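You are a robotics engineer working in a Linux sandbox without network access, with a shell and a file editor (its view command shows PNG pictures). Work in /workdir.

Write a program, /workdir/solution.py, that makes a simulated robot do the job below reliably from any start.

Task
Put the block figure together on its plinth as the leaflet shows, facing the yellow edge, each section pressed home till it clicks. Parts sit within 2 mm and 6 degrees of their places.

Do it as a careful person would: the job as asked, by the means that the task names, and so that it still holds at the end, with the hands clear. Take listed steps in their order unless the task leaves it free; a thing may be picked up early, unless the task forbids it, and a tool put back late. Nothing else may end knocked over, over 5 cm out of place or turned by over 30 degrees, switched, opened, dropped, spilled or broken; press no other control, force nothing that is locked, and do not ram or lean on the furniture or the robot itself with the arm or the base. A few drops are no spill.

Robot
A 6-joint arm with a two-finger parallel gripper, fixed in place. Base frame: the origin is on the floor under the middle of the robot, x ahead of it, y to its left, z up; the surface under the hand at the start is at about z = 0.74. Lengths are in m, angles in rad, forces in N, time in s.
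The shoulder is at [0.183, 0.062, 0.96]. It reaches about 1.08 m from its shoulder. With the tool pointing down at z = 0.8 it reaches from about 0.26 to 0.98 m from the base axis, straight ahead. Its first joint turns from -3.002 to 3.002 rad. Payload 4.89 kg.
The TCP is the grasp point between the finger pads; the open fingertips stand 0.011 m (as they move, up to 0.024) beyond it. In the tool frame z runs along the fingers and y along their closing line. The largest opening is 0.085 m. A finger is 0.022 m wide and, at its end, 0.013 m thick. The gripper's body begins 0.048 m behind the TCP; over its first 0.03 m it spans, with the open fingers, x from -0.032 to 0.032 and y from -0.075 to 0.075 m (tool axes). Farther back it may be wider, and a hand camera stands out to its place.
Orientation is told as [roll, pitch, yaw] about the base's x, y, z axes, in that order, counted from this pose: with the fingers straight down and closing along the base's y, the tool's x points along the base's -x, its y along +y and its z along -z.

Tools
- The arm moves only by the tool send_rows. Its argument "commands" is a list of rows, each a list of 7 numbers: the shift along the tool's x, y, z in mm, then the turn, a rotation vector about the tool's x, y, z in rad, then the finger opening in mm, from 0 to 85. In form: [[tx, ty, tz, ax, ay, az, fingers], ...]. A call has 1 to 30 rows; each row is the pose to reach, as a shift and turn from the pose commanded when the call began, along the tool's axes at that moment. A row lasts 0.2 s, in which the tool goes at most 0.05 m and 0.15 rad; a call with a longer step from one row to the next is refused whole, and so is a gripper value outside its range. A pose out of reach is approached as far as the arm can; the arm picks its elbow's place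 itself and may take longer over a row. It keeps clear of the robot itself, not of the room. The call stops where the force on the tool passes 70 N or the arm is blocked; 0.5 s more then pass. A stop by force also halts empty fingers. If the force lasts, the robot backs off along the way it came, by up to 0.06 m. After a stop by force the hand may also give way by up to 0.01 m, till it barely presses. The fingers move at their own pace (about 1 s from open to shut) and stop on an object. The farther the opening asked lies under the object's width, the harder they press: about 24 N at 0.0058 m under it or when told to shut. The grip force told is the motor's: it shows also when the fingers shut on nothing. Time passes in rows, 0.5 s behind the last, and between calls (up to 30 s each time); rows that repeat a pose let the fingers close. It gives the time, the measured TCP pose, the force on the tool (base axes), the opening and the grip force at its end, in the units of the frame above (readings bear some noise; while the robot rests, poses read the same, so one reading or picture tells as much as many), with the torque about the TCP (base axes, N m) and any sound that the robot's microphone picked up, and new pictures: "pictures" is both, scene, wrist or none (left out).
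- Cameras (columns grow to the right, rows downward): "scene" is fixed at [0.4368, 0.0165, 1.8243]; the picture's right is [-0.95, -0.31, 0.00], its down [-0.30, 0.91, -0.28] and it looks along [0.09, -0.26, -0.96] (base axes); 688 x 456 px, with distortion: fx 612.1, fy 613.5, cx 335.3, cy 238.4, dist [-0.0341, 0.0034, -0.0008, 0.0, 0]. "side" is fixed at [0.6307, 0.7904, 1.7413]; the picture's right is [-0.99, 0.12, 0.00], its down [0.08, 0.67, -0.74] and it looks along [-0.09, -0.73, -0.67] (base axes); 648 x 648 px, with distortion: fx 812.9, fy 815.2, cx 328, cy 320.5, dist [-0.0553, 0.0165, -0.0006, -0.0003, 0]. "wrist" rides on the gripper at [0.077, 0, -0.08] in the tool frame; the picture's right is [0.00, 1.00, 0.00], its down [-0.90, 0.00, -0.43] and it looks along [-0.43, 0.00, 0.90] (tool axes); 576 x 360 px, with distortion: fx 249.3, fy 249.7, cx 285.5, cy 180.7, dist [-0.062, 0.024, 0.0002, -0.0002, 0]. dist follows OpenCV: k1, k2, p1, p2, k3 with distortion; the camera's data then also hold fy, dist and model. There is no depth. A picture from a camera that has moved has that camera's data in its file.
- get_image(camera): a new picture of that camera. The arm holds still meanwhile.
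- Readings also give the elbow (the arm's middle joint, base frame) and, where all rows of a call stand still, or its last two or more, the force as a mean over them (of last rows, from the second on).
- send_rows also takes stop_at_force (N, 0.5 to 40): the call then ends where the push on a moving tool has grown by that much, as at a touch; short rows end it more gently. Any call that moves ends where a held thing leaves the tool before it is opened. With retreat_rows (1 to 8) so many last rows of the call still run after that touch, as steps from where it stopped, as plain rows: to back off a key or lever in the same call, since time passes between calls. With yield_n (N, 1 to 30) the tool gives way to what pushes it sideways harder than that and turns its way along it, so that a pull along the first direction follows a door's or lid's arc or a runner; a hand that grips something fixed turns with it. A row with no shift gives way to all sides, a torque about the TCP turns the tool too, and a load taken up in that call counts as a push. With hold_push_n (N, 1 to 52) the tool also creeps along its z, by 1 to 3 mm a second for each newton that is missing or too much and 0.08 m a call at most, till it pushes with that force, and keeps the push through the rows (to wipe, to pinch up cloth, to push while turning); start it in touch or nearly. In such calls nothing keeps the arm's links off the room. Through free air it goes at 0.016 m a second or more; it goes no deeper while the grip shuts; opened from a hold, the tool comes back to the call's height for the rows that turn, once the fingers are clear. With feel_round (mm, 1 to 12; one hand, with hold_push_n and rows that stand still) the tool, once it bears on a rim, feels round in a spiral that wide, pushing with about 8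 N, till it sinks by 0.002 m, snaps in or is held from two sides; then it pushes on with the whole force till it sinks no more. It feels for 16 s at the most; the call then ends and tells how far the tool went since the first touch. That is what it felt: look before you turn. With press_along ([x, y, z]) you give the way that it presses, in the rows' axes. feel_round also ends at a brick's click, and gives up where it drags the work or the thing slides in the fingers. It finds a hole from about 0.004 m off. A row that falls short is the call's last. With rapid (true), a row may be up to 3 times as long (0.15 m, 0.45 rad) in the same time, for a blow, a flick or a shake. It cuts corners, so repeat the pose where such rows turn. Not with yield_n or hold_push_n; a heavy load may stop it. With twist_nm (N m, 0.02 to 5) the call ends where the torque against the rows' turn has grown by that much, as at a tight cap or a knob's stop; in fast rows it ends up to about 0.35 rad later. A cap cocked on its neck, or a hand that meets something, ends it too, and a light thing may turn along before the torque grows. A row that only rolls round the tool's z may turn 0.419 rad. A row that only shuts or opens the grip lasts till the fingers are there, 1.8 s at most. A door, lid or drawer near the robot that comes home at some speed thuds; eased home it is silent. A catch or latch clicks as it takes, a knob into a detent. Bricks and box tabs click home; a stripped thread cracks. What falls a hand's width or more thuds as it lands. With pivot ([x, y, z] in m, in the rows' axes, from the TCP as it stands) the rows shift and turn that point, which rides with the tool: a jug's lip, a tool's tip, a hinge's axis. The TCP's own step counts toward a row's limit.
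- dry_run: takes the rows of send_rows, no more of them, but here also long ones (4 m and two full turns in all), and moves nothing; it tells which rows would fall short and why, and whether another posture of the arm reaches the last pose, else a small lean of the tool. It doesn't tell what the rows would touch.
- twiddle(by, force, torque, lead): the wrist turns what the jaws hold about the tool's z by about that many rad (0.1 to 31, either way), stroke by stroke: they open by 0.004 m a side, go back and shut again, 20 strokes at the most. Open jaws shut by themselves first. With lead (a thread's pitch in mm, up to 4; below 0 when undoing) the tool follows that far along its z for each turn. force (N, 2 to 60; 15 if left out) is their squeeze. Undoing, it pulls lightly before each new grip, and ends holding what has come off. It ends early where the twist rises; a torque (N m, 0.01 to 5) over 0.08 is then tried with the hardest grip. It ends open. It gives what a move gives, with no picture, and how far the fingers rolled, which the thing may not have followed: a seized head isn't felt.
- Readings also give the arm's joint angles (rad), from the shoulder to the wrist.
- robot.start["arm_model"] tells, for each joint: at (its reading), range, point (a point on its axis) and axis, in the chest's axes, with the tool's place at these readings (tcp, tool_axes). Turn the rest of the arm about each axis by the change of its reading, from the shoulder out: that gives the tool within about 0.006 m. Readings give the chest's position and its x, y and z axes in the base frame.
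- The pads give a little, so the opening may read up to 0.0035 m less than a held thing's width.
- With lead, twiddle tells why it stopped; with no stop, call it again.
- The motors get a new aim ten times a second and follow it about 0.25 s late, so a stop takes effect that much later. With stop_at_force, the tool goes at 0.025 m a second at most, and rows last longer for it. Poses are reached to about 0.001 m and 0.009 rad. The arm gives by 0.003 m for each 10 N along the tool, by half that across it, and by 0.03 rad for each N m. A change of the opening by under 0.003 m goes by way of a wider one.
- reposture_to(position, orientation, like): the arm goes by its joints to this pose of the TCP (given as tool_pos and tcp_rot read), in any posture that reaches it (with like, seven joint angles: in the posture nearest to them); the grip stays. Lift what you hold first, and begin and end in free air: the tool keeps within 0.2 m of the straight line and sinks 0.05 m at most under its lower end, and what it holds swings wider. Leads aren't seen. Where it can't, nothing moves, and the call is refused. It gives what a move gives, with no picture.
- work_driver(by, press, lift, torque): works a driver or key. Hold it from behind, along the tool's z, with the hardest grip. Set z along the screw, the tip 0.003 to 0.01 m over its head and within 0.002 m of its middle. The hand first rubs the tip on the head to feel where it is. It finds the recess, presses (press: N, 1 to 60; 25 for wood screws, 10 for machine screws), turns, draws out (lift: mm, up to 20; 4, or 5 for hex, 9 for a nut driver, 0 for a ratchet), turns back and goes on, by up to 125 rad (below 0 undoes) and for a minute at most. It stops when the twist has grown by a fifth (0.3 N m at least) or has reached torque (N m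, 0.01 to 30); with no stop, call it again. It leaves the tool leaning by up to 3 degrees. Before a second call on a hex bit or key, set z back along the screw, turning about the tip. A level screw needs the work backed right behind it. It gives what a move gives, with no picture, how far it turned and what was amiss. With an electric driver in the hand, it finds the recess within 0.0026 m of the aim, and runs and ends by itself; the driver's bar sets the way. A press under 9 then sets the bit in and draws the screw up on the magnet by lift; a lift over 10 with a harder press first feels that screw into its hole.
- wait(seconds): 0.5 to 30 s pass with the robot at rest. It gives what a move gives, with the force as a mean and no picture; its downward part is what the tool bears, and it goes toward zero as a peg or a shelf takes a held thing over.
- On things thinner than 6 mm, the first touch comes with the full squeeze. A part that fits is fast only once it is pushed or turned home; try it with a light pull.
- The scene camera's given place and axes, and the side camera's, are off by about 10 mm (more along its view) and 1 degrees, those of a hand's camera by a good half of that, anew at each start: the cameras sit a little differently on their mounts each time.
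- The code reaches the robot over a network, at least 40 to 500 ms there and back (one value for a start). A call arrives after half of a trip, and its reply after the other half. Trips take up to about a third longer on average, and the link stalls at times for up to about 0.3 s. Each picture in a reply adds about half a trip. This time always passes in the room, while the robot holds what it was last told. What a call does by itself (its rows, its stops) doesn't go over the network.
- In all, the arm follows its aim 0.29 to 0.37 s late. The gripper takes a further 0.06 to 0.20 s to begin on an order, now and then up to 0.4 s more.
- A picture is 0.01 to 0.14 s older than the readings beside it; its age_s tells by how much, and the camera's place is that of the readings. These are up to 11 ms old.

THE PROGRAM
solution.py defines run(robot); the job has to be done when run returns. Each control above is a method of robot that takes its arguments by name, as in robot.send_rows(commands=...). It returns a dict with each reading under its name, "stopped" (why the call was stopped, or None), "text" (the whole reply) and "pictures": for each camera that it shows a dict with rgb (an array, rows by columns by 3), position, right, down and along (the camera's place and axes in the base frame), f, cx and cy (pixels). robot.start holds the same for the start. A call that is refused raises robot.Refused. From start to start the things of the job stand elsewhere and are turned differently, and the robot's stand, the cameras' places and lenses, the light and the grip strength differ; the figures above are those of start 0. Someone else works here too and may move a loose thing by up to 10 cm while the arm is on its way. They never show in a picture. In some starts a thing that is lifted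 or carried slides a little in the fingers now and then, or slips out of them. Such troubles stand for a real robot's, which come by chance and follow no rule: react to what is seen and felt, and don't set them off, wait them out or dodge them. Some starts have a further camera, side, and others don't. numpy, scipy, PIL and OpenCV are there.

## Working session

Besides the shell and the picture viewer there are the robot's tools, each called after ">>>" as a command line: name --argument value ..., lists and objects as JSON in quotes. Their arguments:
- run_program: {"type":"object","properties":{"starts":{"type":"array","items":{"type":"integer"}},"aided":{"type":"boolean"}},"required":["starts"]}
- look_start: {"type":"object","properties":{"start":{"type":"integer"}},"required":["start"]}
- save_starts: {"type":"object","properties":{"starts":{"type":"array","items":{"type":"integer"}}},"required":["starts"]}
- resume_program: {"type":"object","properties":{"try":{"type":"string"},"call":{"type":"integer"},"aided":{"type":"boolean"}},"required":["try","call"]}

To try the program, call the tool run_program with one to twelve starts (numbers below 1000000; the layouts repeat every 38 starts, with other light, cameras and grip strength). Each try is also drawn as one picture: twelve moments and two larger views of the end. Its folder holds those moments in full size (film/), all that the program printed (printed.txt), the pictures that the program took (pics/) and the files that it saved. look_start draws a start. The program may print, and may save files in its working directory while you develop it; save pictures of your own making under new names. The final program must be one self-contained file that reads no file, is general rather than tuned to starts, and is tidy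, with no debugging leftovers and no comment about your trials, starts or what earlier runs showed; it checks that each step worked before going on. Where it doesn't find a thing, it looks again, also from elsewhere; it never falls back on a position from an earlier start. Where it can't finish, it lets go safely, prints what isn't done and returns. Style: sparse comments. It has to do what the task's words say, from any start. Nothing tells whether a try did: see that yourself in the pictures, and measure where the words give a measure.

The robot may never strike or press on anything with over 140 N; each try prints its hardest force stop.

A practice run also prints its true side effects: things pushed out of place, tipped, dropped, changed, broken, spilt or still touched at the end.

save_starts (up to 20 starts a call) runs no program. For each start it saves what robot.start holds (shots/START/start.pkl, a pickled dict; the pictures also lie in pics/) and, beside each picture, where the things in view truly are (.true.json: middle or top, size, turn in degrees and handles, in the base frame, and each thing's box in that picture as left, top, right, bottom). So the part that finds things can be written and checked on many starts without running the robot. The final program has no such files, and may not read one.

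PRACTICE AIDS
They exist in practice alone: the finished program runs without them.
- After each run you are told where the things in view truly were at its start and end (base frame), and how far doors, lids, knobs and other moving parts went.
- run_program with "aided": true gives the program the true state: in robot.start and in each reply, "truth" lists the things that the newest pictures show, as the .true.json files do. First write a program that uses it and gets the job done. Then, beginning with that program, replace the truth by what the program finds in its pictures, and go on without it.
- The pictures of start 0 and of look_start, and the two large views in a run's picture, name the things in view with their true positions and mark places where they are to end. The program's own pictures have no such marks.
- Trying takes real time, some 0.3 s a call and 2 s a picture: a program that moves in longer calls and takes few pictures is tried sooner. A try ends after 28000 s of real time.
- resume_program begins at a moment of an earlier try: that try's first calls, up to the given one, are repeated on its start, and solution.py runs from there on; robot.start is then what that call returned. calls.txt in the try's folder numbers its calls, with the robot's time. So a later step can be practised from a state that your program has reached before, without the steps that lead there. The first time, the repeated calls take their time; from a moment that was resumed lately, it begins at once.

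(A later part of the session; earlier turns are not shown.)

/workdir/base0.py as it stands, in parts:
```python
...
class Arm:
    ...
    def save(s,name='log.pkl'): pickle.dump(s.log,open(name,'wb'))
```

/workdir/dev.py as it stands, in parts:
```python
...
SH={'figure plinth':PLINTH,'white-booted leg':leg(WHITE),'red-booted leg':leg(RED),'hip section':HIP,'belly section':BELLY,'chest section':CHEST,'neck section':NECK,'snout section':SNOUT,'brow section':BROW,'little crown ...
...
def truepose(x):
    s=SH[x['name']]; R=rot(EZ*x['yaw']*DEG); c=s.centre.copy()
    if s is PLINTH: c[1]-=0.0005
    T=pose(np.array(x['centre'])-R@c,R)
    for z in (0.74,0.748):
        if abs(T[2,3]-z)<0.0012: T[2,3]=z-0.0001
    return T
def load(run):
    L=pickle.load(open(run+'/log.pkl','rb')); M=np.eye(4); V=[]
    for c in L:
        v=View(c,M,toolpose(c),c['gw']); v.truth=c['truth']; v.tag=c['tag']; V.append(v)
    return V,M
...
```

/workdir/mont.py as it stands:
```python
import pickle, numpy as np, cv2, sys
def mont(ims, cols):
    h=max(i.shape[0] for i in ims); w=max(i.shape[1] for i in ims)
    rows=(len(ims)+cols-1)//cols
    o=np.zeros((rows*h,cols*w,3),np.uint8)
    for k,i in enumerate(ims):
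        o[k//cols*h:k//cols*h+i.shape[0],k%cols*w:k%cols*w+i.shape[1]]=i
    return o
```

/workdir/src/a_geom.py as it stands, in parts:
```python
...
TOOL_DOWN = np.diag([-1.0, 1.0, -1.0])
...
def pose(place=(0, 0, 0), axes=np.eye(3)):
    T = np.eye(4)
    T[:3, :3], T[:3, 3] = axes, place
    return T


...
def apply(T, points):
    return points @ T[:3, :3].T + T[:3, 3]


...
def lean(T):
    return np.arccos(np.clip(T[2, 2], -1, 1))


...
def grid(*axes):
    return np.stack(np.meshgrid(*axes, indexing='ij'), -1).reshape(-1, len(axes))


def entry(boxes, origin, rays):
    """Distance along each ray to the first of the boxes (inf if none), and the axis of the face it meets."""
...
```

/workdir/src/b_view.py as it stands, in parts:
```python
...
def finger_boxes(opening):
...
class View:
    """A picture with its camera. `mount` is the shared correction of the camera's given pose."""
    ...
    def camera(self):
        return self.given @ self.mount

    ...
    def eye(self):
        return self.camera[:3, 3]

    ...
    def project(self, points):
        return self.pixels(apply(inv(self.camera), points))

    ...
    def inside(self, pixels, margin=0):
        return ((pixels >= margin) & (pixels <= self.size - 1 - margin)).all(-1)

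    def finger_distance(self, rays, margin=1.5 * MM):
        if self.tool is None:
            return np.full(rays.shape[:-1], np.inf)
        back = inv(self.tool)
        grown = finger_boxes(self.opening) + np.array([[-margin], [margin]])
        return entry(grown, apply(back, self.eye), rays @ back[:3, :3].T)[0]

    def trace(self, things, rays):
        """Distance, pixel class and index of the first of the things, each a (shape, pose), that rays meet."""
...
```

View /workdir/v/t1.png

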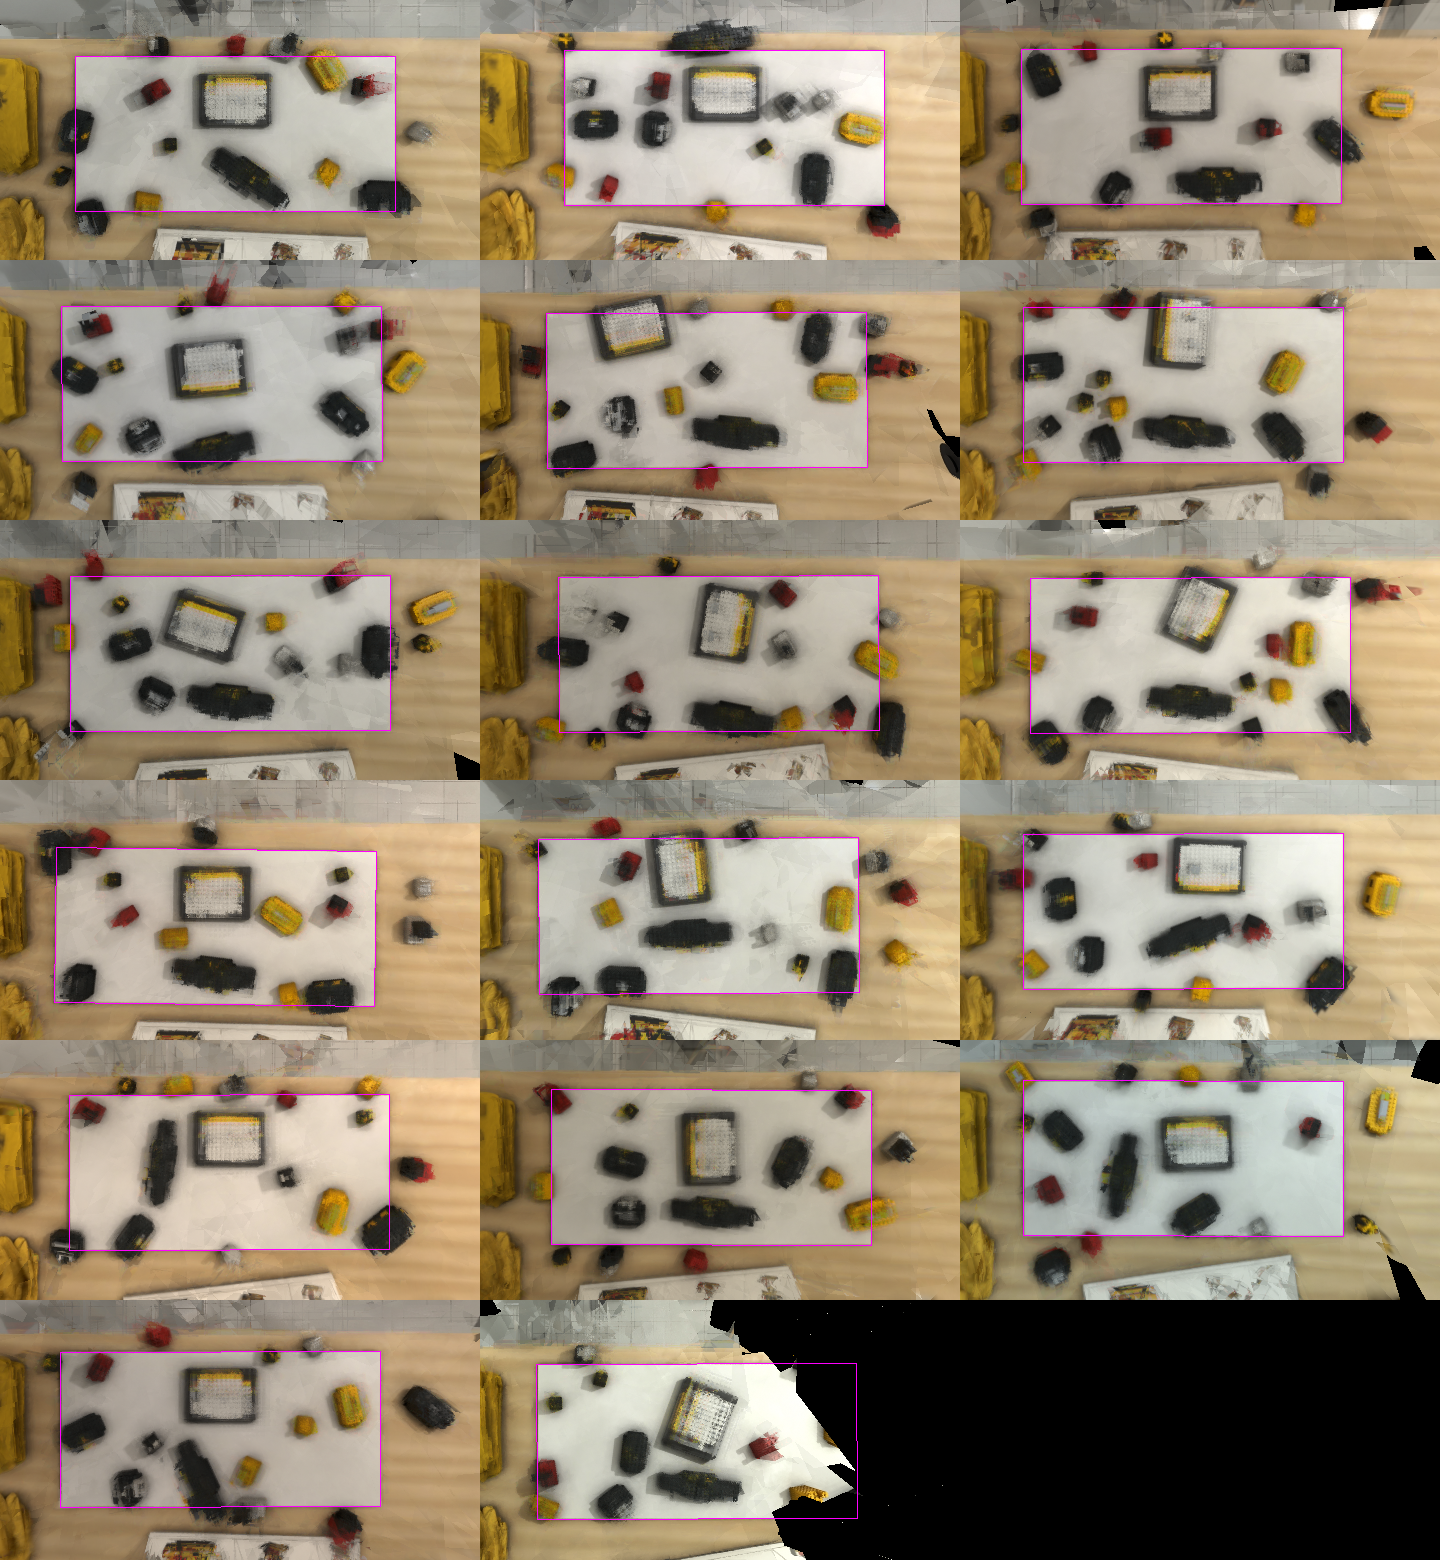

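```bash
cd /workdir && cat > label.py <<'E'
from dev import *
U=np.array([1,1,0])/2**.5; W=np.array([1,-1,0])/2**.5
PAL=np.array([(0,0,0),(120,120,160),(60,60,90),(90,30,120),(0,255,255),(0,170,200),(0,110,130),(0,0,255),(0,0,150),(120,0,255),(255,255,255),(200,200,160),(255,180,220),(0,255,0),(0,140,0),(255,120,0),(160,60,0),(170,170,170),(150,220,200),(0,120,255)]+[(255,0,255)]*236,np.uint8)
def core_boxes(op):
    b=finger_boxes(op)[[0,1,5,6]].copy(); b[:,0]+=.002; b[:,1]-=.002; return b
_c={}
def label(v,things,unknown,mat,leaf):
    """things [(shape,T)], unknown [(centre,radius)]"""
    w,h=v.size; key=(w,h,*v.focal,*v.middle,*v.dist)
    if key not in _c: _c.clear(); _c[key]=(v.rays(grid(np.arange(h),np.arange(w))[:,::-1].astype(float))@v.camera[:3,:3]).astype('f')
    rays=_c[key]@v.camera[:3,:3].T
    th=list(things)+[(MAT,mat)]+([(LEAFLET,leaf)] if leaf is not None else [])
    d,k,o=v.trace(th,rays); lab=k.astype(np.uint8)
    kit=((o>=0)&(o<len(things))).reshape(h,w); ign=np.zeros(h*w,bool)
    unk=np.zeros(h*w,bool)
    for c,r in unknown:
        to=c-v.eye; unk|=(rays@to>np.sqrt(max(to@to-r*r,0)))&(d>np.linalg.norm(to)-r)
    sub=rays.reshape(h,w,3)[::4,::4].reshape(-1,3); up=lambda m:cv2.resize(m.reshape((h+3)//4,-1).astype(np.uint8),(w,h),interpolation=cv2.INTER_NEAREST).ravel()>0
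    Rm=np.c_[U,W,EZ]; o3=(v.eye-mat[:3,3])@Rm
    ign|=up(np.isfinite(entry(np.array([[[.52,-.2,0],[1.6,.5,.02]],[[.52,.15,0],[1.2,.45,.28]]]),o3,sub@Rm)[0]))&(o<0)
    zone=up(np.isfinite(entry(np.array([[[-.68,-.22,0],[-.34,.42,.1]],[[0.05,.17,0],[.55,.5,.1]]]),o3,sub@Rm)[0]))
    hsv=cv2.cvtColor(cv2.GaussianBlur(v.rgb,(0,0),1.2),cv2.COLOR_RGB2HSV)
    m=(hsv[...,1]>172)&(hsv[...,0]>14)&(hsv[...,0]<32)&(hsv[...,2]>25)&zone.reshape(h,w)&(o<0).reshape(h,w)&~unk.reshape(h,w)&~ndimage.binary_dilation(kit,iterations=3)
    m=ndimage.binary_opening(m,iterations=2); lb,n=ndimage.label(m); m=np.isin(lb,[i for i in range(1,n+1) if (lb==i).sum()>150])
    hull=np.zeros((h,w),np.uint8)
    for c in cv2.findContours(m.astype(np.uint8),cv2.RETR_EXTERNAL,cv2.CHAIN_APPROX_SIMPLE)[0]: cv2.fillConvexPoly(hull,cv2.convexHull(c),1)
    m=ndimage.binary_fill_holes(m)
    free=o<0
    ign|=(ndimage.binary_dilation(hull>0,iterations=2)&~m).ravel()&free
    lab[m.ravel()&free]=FIRST[CLOTH]
    for kk,it in ((FIRST[FELT],2),(FIRST[PAPER],3)):
        a=(lab==kk).reshape(h,w); z=(lab==0).reshape(h,w)
        ign|=((ndimage.binary_dilation(a,iterations=it)&z)|(ndimage.binary_dilation(z,iterations=it-1)&a)).ravel()
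    if leaf is not None:
        ign|=up(np.isfinite(entry(np.array([[[-.22,0,0],[.22,.17,.02]]]),apply(inv(pose(leaf[:3,3]*[1,1,0]+[0,0,.74],leaf[:3,:3]@rot(EX*30*DEG))),v.eye),sub@(leaf[:3,:3]@rot(EX*30*DEG)))[0]))&(lab==0)
    ign|=unk
    if v.tool is not None:
        low=np.arange(h*w)>=w*130; fd=np.full(h*w,np.inf); fd[low]=v.finger_distance(rays[low],2*MM)
        back=inv(v.tool); near=np.flatnonzero(np.isfinite(fd)); cd=np.full(h*w,np.inf); cd[near]=entry(core_boxes(v.opening),apply(back,v.eye),rays[near]@back[:3,:3].T)[0]
        ign|=fd<d; core=cd<d; ign&=~core; lab[core]=0
    lab[ign]=255
    return lab.reshape(h,w),o.reshape(h,w)
def store(name,v,lab,o,things,wts):
    os.makedirs('ds',exist_ok=True); np.save(f'ds/{name}.npy',np.dstack([v.rgb,lab])); C=[]
    for i,(s,T) in enumerate(things):
        yy,xx=np.nonzero((o==i)&(lab<255)&(lab>0))
        if len(xx)>40:
            j=np.random.randint(len(xx),size=6); C+=[(xx[a],yy[a],wts[i]*min(1,len(xx)/600)**.5) for a in j]
    np.save(f'ds/{name}.c.npy',np.array(C).reshape(-1,3))
def weight(s,T):
    cols=set(COLOUR[s.kinds]); return (2.5 if cols=={WHITE} else 1.5 if WHITE in cols or s is EAR else 1)*(3 if lean(T)>.8 else 1)
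def show(v,lab): return np.hstack([v.rgb[...,::-1],(PAL[lab]*.6+v.rgb[...,::-1]*.4).astype(np.uint8)])
if __name__=='__main__':
    Ms=pickle.load(open('mounts0.pkl','rb')); F=pickle.load(open('furn0.pkl','rb')); ims=[]
    for run in list(Ms)[int(sys.argv[1])::2]:
        if run.endswith('63'): continue
        V,M=load(run); M[:]=Ms[run]; leaf,mat=F[run]
        if '005' in run: leaf=pickle.load(open('leaf5.pkl','rb'))
        mat=pose(mat[:3,3],rot(EZ*45*DEG))
        for i,v in enumerate(V):
            th=[(SH[x['name']],truepose(x)) for x in v.truth if x['tilt']==0]
            un=[(np.array(x['centre']),SH[x['name']].radius+.003) for x in v.truth if x['tilt']>0]
            lab,o=label(v,th,un,mat,leaf); store(f'{run[5:]}_{i}',v,lab,o,th,[weight(*t) for t in th])
            if i in (4,): ims.append(cv2.resize(show(v,lab),None,fx=.7,fy=.7,interpolation=cv2.INTER_AREA)); cv2.imwrite(f'v/lab{sys.argv[1]}.png',mont(ims,2))
E
export OPENBLAS_NUM_THREADS=1; time (python3 label.py 0 & python3 label.py 1; wait); ls ds | wc -l
```

```text
962
real	2m3.504s
user	2m57.843s
sys	0m23.044s
```

View /workdir/v/lab0.png

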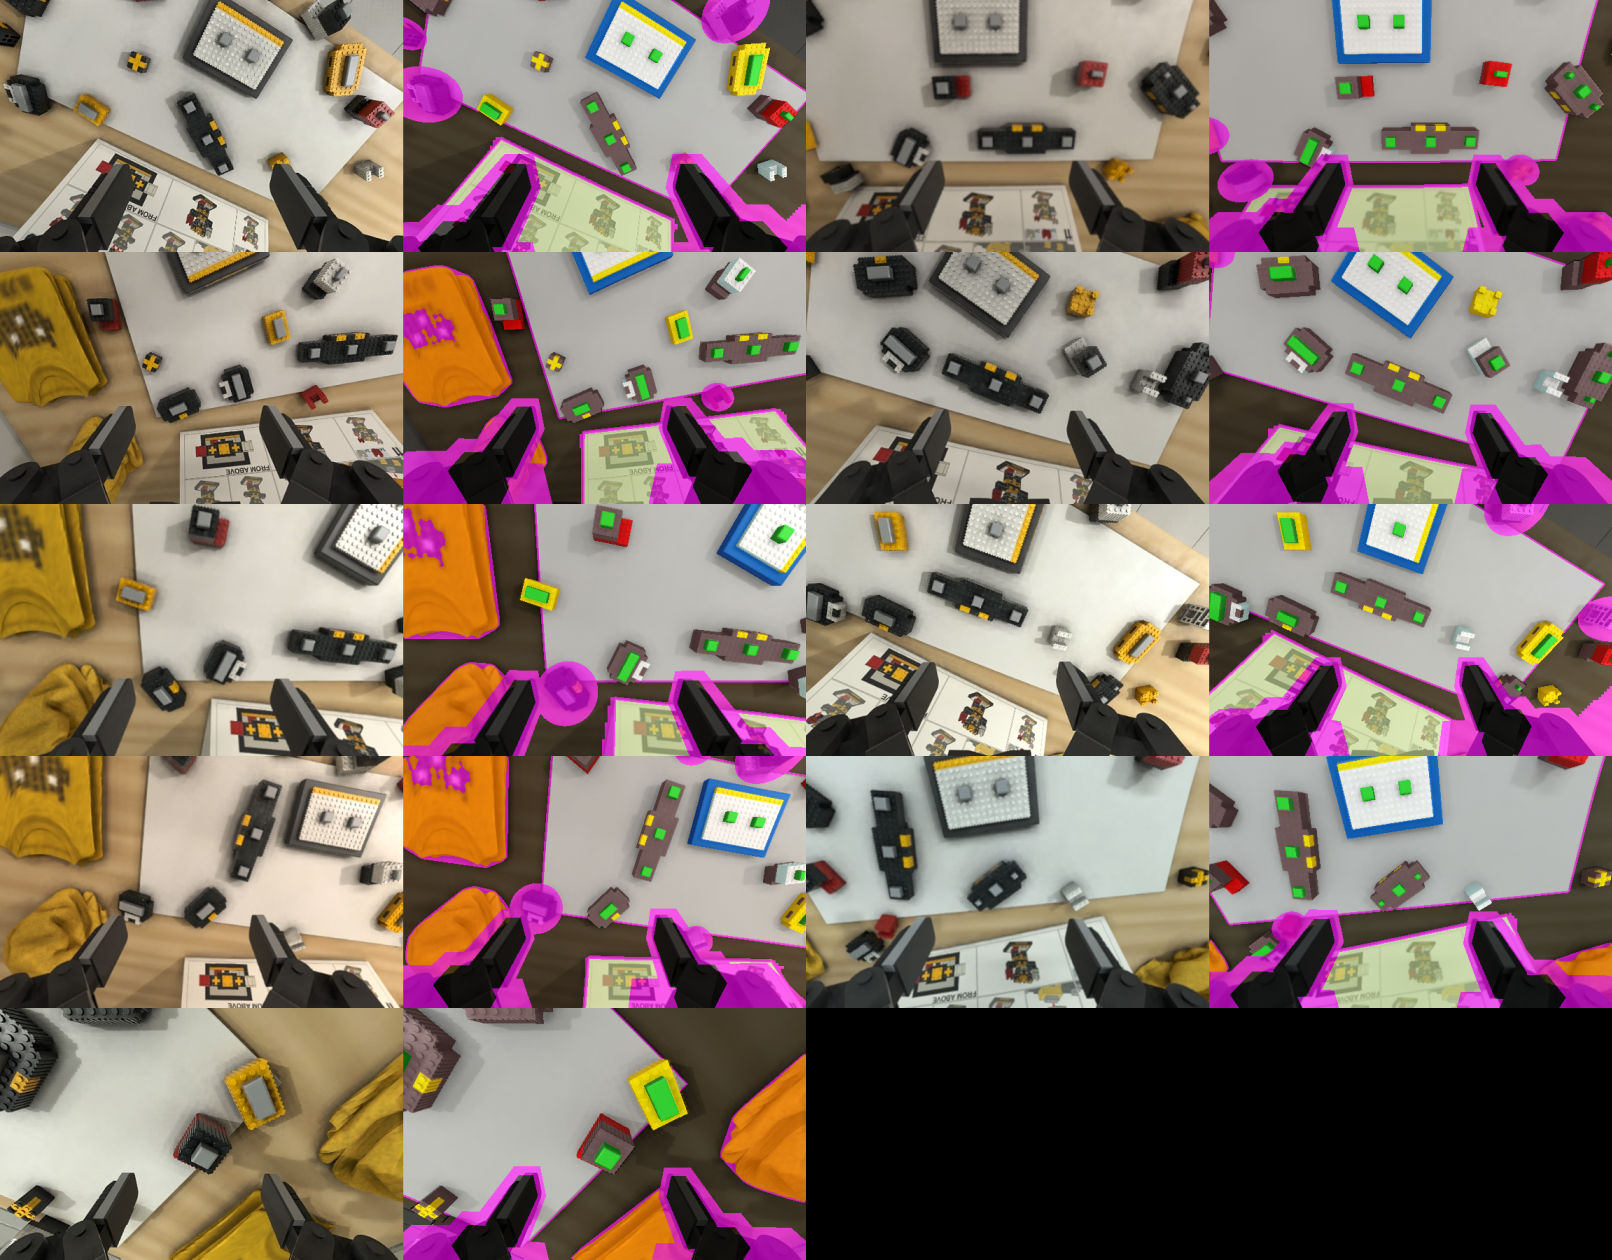

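```bash
cd /workdir && cat > train.py <<'E'
import os; os.environ['OPENBLAS_NUM_THREADS']='1'
import numpy as np, cv2, glob, pickle, sys, time, multiprocessing as mp
from scipy.linalg.blas import sgemm
cv2.setNumThreads(0)
NC=20
SPEC=[(3,12,24),(3,24,24),(1,96,32),(3,32,32),(1,128,32),(3,32,32),(1,128,32),(3,32,32),(3,32,32),(3,32,24),(3,24,24),(1,24,NC)]
SIZES=[(k*k*a+1)*b for k,a,b in SPEC]
def split(flat):
    o=np.cumsum([0]+SIZES); return [flat[o[i]:o[i+1]].reshape(-1,SPEC[i][2]) for i in range(len(SPEC))]
def fold(x): n,h,w,c=x.shape; return x.reshape(n,h//2,2,w//2,2*c).transpose(0,1,3,2,4).reshape(n,h//2,w//2,4*c)
def unfold(x): n,h,w,c=x.shape; return x.reshape(n,h,w,2,c//2).transpose(0,1,3,2,4).reshape(n,2*h,2*w,c//4)
def conv(x,Wb,relu=True):
    n,h,w,c=x.shape; W,b=Wb[:-1],Wb[-1]; co=len(b)
    if len(W)==c:
        y=x.reshape(-1,c)@W; y+=b; y=y.reshape(n,h,w,co); xp=x
    else:
        xp=np.zeros((n,h+2,w+2,c),'f'); xp[:,1:-1,1:-1]=x; X=xp.reshape(-1,c); L=len(X)-2*(w+2)-2
        Y=np.empty((len(X),co),'f'); Y[:]=b
        for k in range(9):
            o=k//3*(w+2)+k%3; sgemm(1,W[k*c:(k+1)*c].T,X[o:o+L].T,1,Y[:L].T,overwrite_c=1)
        y=Y.reshape(n,h+2,w+2,co)[:,:h,:w]
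    return (np.maximum(y,0) if relu else y),xp
def back(dy,y,xp,Wb,G,relu=True,need=True):
    n,h,w,co=dy.shape; c=xp.shape[-1]; W=Wb[:-1]
    if len(W)==c:
        D=(dy*(y>0) if relu else dy).reshape(-1,co); G[:-1]+=xp.reshape(-1,c).T@D; G[-1]+=np.ones(len(D),'f')@D
        return (D@W.T).reshape(n,h,w,c)
    D=np.zeros((n,h+2,w+2,co),'f'); np.multiply(dy,y>0,out=D[:,:h,:w]); X=xp.reshape(-1,c); L=len(X)-2*(w+2)-2; D=D.reshape(-1,co)[:L]
    G[-1]+=np.ones(L,'f')@D; dX=np.zeros_like(X) if need else None
    for k in range(9):
        o=k//3*(w+2)+k%3; G[k*c:(k+1)*c]+=X[o:o+L].T@D
        if need: sgemm(1,W[k*c:(k+1)*c].T,D.T,1,dX[o:o+L].T,trans_a=1,overwrite_c=1)
    return dX.reshape(xp.shape)[:,1:-1,1:-1] if need else None
def upadd(x,s): n,h,w,c=x.shape; return (s.reshape(n,h,2,w,2,c)+x[:,:,None,:,None]).reshape(s.shape)
def pool(d): return d[:,::2,::2]+d[:,1::2,::2]+d[:,::2,1::2]+d[:,1::2,1::2]
def forward(P,x):
    Y=[];XP=[]
    def f(x,relu=True):
        y,xp=conv(x,P[len(Y)],relu); Y.append(y);XP.append(xp); return y
    for l in range(4): x=f(f(fold(x)))
    for l in (5,3,1): x=f(upadd(x,Y[l]))
    z=f(x,False); z-=z.max(-1,keepdims=True); e=np.exp(z); e/=e.sum(-1,keepdims=True)
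    return e,Y,XP
def grad(P,G,x,t):
    p,Y,XP=forward(P,x); wt=t.sum(-1,keepdims=True); loss=-(t*np.log(p+1e-6)).sum()/wt.size
    b=lambda i,d,**k:back(d,Y[i],XP[i],P[i],G[i],**k)
    d=b(11,(p*wt-t)/np.float32(wt.size),relu=False); S={}
    for i,l in ((10,1),(9,3),(8,5)): S[l]=b(i,d); d=pool(S[l])
    for l in (7,5,3,1):
        if l in S: d=d+S[l]
        d=b(l-1,b(l,d),need=l>1)
        if l>1: d=unfold(d)
    return loss
def norm(rgb): return (np.sqrt(rgb/np.float32(255))*4-2.6).astype('f')
CW=np.r_[.4,np.ones(16),.4,.3,.3].astype('f'); CW[10:13]=1.4; CW[13:15]=1.6; CW[[3,6,9,12]]=2; CW[15:17]=.7
EYE=np.zeros((256,NC),'f'); EYE[:NC]=np.diag(CW)/4
class Data:
    def __init__(s,pats,seed):
        s.f=[];pw=[]
        for pat,w in pats:
            fs=sorted(f for f in glob.glob(pat) if not f.endswith('.c.npy')); s.f+=fs; pw+=[w]*len(fs)
        C=[np.load(f[:-4]+'.c.npy') for f in s.f]; s.C=np.concatenate([np.c_[c,np.full(len(c),i)] for i,c in enumerate(C)])
        s.cum=np.cumsum(s.C[:,2]*np.array(pw)[s.C[:,3].astype(int)]); s.cum/=s.cum[-1]; s.r=np.random.default_rng(seed); s.pw=np.cumsum(pw)/np.sum(pw)
    def one(s,S=112):
        r=s.r
        if r.random()<.8: x,y,_,i=s.C[np.searchsorted(s.cum,r.random())]; a=np.load(s.f[int(i)],mmap_mode='r'); x+=r.normal()*16; y+=r.normal()*16
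        else: a=np.load(s.f[np.searchsorted(s.pw,r.random())],mmap_mode='r'); x,y=r.random(2)*a.shape[1::-1]
        h,w=a.shape[:2]; sc=np.exp(r.uniform(-.25,.3)); an=r.uniform(0,6.3) if r.random()<.5 else r.normal()*.15
        m=S/2*sc; x=np.clip(x,m*.9,w-m*.9); y=np.clip(y,m*.9,h-m*.9)
        A=sc*np.array([[np.cos(an),-np.sin(an)],[np.sin(an),np.cos(an)]])@np.diag([r.choice([-1,1]),1])
        R=int(m*1.45)+2; x0,y0=max(int(x)-R,0),max(int(y)-R,0); a=np.array(a[y0:int(y)+R,x0:int(x)+R])
        Mx=np.c_[A,[x-x0,y-y0]-A@[(S-1)/2]*1 if 0 else np.array([x-x0,y-y0])-A@np.full(2,(S-1)/2)]
        im=cv2.warpAffine(a[...,:3].astype('f'),Mx,(S,S),flags=cv2.INTER_CUBIC|cv2.WARP_INVERSE_MAP,borderMode=cv2.BORDER_REPLICATE)
        lab=cv2.warpAffine(a[...,3].copy(),Mx,(S,S),flags=cv2.INTER_NEAREST|cv2.WARP_INVERSE_MAP,borderValue=255)
        u=r.random()
        if u<.3: im=cv2.GaussianBlur(im,(0,0),r.uniform(.4,1.1))
        elif u<.45: im=im+(im-cv2.GaussianBlur(im,(0,0),1.2))*np.float32(r.uniform(0,.8))
        im=(np.clip(im,0,255)/255)**np.float32(np.exp(r.normal()*.12)); g=im.mean(-1,keepdims=True); im=g+(im-g)*np.float32(r.uniform(.85,1.15))
        im=im*(np.exp(r.normal()*.16+r.normal(size=3)*.025+r.normal()*np.array([.035,0,-.045]))*255).astype('f')
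        im+=r.standard_normal((S,S,r.choice([1,3])),dtype='f')*np.float32(r.uniform(0,2)**2)
        t=EYE[lab[::2,::2]]+EYE[lab[1::2,::2]]+EYE[lab[::2,1::2]]+EYE[lab[1::2,1::2]]
        return norm(np.clip(im,0,255).round()),t
class Soap:
    def __init__(s,W):
        a,b=W.shape; s.L=np.zeros((a,a),'f');s.R=np.zeros((b,b),'f');s.QL=None;s.m=np.zeros_like(W);s.v=np.zeros_like(W);s.t=0
    def step(s,W,G,lr,wd):
        s.L+=(G@G.T-s.L)*.02; s.R+=(G.T@G-s.R)*.02
        if s.QL is None: s.QL=np.linalg.eigh(s.L)[1][:,::-1].copy(); s.QR=np.linalg.eigh(s.R)[1][:,::-1].copy(); return
        s.t+=1; s.m+=(G-s.m)*.06; g=s.QL.T@G@s.QR; s.v+=(g*g-s.v)*.015
        u=(s.QL.T@s.m@s.QR)/(np.sqrt(s.v/(1-.985**s.t))+1e-10)/(1-.94**s.t); W-=lr*(s.QL@u@s.QR.T)+lr*wd*W
        if s.t%25==0 or s.t<25:
            A=s.L@s.QL; o=np.argsort(-(s.QL*A).sum(0)); s.v=s.v[o]; s.QL=np.linalg.qr(A[:,o])[0]
            A=s.R@s.QR; o=np.argsort(-(s.QR*A).sum(0)); s.v=s.v[:,o]; s.QR=np.linalg.qr(A[:,o])[0]
def main(init,out,secs,lr0,pats,B=4):
    N=sum(SIZES); sh=[np.frombuffer(mp.RawArray('f',N),'f') for _ in range(3)]; P=split(sh[0]); st=np.frombuffer(mp.RawArray('d',4)); bar=mp.Barrier(2); r=np.random.default_rng(0)
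    if init=='-':
        for i,W in enumerate(P): W[:-1]=r.normal(size=W[:-1].shape)*np.sqrt((1 if i>7 else 2)/len(W))
    else: sh[0][:]=np.load(init)
    me=int(os.fork()==0); D=Data(pats,int(time.time())*2+me); G=split(sh[1+me]); GA,GB=split(sh[1]),split(sh[2])
    mine=[i for i in range(len(P)) if (i in (0,1,3,5,9,11))==me]; O={i:Soap(P[i]) for i in mine}; t0=time.time(); ls=[]; it=0; nxt=60
    while True:
        sh[1+me][:]=0; l=0
        for _ in range(B//2):
            b=[D.one() for _ in range(2)]; l+=grad(P,G,np.stack([a for a,_ in b]),np.stack([a for _,a in b]))/(B//2)
        ls.append(l); it+=1
        if not me: st[0]=(time.time()-t0)/secs
        bar.wait(); f=st[0]
        if f>=1: break
        lr=lr0*min(1,it/100)*min(1,(1-f)/.6+.01)
        for i in mine: O[i].step(P[i],GA[i]+GB[i],np.float32(lr),.02)
        bar.wait()
        if not me and time.time()-t0>nxt: print(it,round(time.time()-t0),round(float(np.mean(ls)),4),flush=True); ls=[]; nxt+=max(60,secs/20); np.save(out,sh[0])
    if me: os._exit(0)
    np.save(out,sh[0]); print('done',it)
if __name__=='__main__':
    main(sys.argv[1],sys.argv[2],float(sys.argv[3]),float(sys.argv[4]),[(p.split('=')[0],float(p.split('=')[1])) for p in sys.argv[5:]])
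E
mkdir -p val && mv ds/008_start73_* val/ && timeout 500 python3 train.py - net0.npy 240 0.003 'ds/*.npy=1'
```

```text
434 60 0.7249
799 120 0.4009
1162 180 0.3236
1527 240 0.2923
done 1528
```

```bash
cd /workdir && cat > vis.py <<'E'
from train import *
from label import PAL
P=split(np.load(sys.argv[1])); ims=[]
for f in sys.argv[2:]:
    a=np.load(f); rgb=a[...,:3]; h,w=rgb.shape[:2]; t=time.time()
    p=forward(P,norm(np.pad(rgb,((0,-h%16),(0,-w%16),(0,0)),'edge'))[None])[0][0]; t=time.time()-t
    k=cv2.resize(p,None,fx=2,fy=2)[:h,:w].argmax(-1); ims.append(np.hstack([rgb[...,::-1],PAL[k]]))
print(t)
from mont import mont
cv2.imwrite('v/t1.png',mont(ims,1))
E
python3 vis.py net0.npy val/008_start73_{1,8,14,22}.npy; nohup python3 train.py net0.npy net1.npy 1200 0.003 'ds/*.npy=1' > tr1.log 2>&1 &
```

```text
0.13975167274475098
```

View /workdir/v/t1.png

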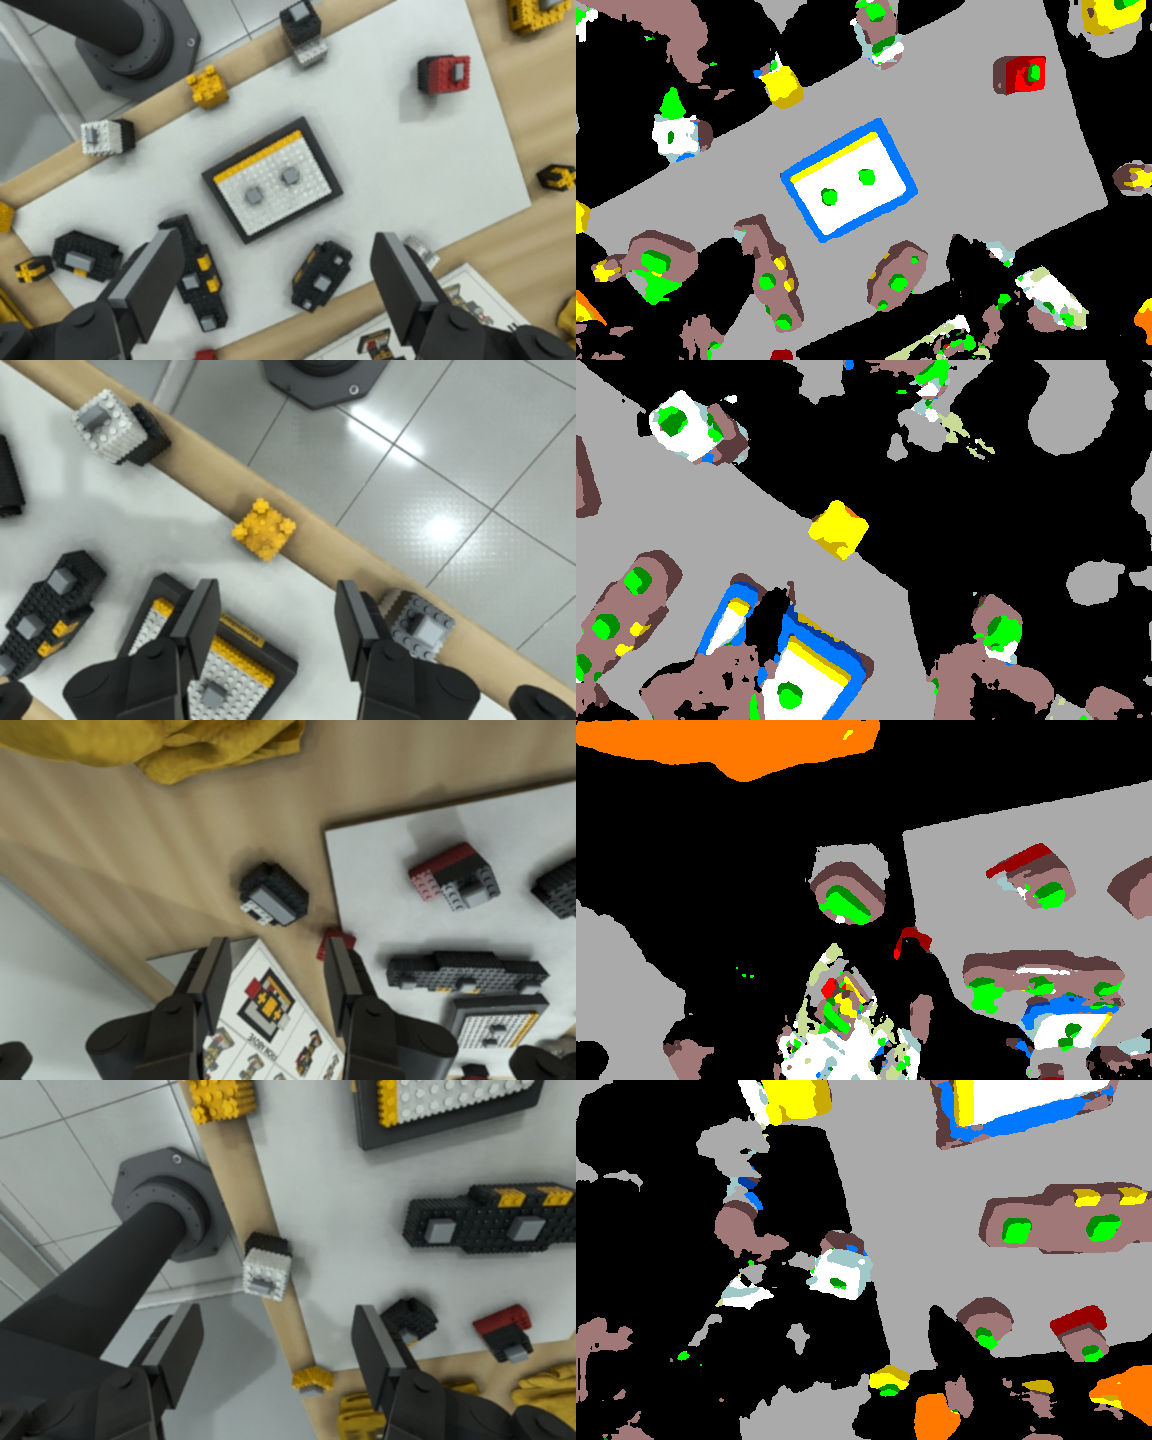

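```bash
cd /workdir && cat tr1.log; python3 - <<'E'
import pickle,numpy as np,cv2
from mont import mont
d=pickle.load(open('shots/0/start.pkl','rb'))
for k,v in d.items():
    if k not in('pictures','text'): print(k,v)
print({k:v for k,v in d['pictures']['wrist'].items() if k!='rgb'})
for s in (1,7,20):
    e=pickle.load(open(f'shots/{s}/start.pkl','rb')); print(e['chest position'],e['chest axes'],e['tool_pos'],e['joint angles'], e['arm_model']['tcp'] if 'tcp' in e['arm_model'] else '')
ims=[]
import sys
exec(open('src/a_geom.py').read()); exec(open('src/b_view.py').read())
for s in range(38):
    e=pickle.load(open(f'shots/{s}/start.pkl','rb'))
    if 'side' not in e['pictures']: continue
    v=View(e['pictures']['side'],np.eye(4)); T=pose(e['tool_pos'],TOOL_DOWN)
    c=v.project(apply(T,np.array([0.02,0,-.1])))
    if not v.inside(c,70): continue
    x,y=c.astype(int); im=cv2.copyMakeBorder(v.rgb,100,100,100,100,0)[y:y+200,x:x+200,::-1]; im=cv2.resize(im,None,fx=2.5,fy=2.5,interpolation=cv2.INTER_CUBIC)
    im=((im/255.)**.7*255).astype(np.uint8)
    for p,col in (([0,0,0],(0,0,255)),([.077,0,-.08],(0,255,0)),([0,0,-.1],(0,0,255)),([0,0,-.242],(0,0,255)),([.1,0,-.1],(255,0,0)),([0,0,-.048],(0,0,255))):
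        q=(v.project(apply(T,np.array(p)))-[x,y]+100.5)*2.5; cv2.circle(im,tuple(q.astype(int)),3,col,-1)
    ims.append(im)
print(len(ims)); cv2.imwrite('v/t1.png',mont(ims[:6],3))
E
```

```text
358 60 0.3027
822 120 0.2911
stopped None
t 0.0
tool_pos [0.3943, -0.3659, 1.1005]
tcp_rot [0.0, 0.0, 0.0]
ft_force [0.8, -0.1, -0.1]
moment [0.01, -0.02, -0.02]
gripper_width 0.085
finger_force 0.0
joint angles [-1.105, -0.03, 0.0, 1.709, 1.679, 1.571, -1.105]
elbow [0.063, 0.0161, 1.3845]
chest position [-0.0, -0.0001, 0.9601]
chest axes [[1.0, 0.0, 0.0], [0.0, 1.0, 0.0], [0.0, 0.0, 1.0]]
arm_model {'at': [-1.10462, -0.02915, 0.0, 1.70815, 1.67901, 1.5708, -1.10462], 'range': [[-2.96706, 2.96706], [-1.65806, 1.95477], [0.0, 0.0], [0.03491, 2.86234], [-1.15192, 4.76475], [-2.96706, 2.96706], [-3.05433, 3.05433]], 'point': [[0.06, 0.0, 0.0], [0.1833, 0.062, 0.0], [0.1833, 0.062, 0.0], [0.0607, 0.0142, 0.4248], [0.2359, -0.3339, 0.3825], [0.3493, -0.2768, 0.3825], [0.3943, -0.3661, 0.2825]], 'axis': [[0.0, 0.0, 1.0], [0.8933, 0.4495, 0.0], [0.0, 0.0, 0.0], [0.8933, 0.4495, 0.0], [-0.8933, -0.4495, 0.0], [-0.4495, 0.8933, -0.0001], [0.0, 0.0, -1.0]], 'slides': [False, False, False, False, False, False, False], 'tcp': [0.3943, -0.3661, 0.1404], 'tool_axes': [[-1.0, 0.0, 0.0], [0.0, 1.0, 0.0], [0.0, 0.0, -1.0]]}
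{'position': array([ 0.318 , -0.3667,  1.1805]), 'right': array([ 7.e-04,  1.e+00, -1.e-04]), 'down': array([ 9.028e-01, -6.000e-04,  4.301e-01]), 'along': array([ 4.301e-01, -4.000e-04, -9.028e-01]), 'f': 249.3, 'cx': 285.5, 'cy': 180.7, 'fy': 249.7, 'dist': array([-0.062 ,  0.024 ,  0.0002, -0.0002,  0.    ]), 'model': 'radial', 'age_s': 0.017}
[0.0001, 0.0, 0.9602] [[1.0, -0.0002, 0.0], [0.0002, 1.0, 0.0], [0.0, 0.0, 1.0]] [0.5702, -0.2208, 1.0646] [-0.651, 0.129, 0.0, 1.634, 1.763, 1.571, -0.651] [0.5702, -0.2207, 0.1047]
[-0.0001, -0.0, 0.9602] [[1.0, -0.0002, 0.0], [0.0002, 1.0, 0.0], [0.0, 0.0, 1.0]] [0.4117, -0.1503, 1.1002] [-0.761, -0.319, 0.0, 1.944, 1.627, 1.571, -0.761] [0.4117, -0.1501, 0.1402]
[-0.0, 0.0001, 0.9599] [[1.0, 0.0, 0.0], [0.0, 1.0, 0.0], [0.0, 0.0, 1.0]] [0.1777, -0.4977, 1.054] [-1.604, 0.028, 0.0, 1.772, 1.799, 1.571, -1.604] [0.1776, -0.4979, 0.0937]
24
```

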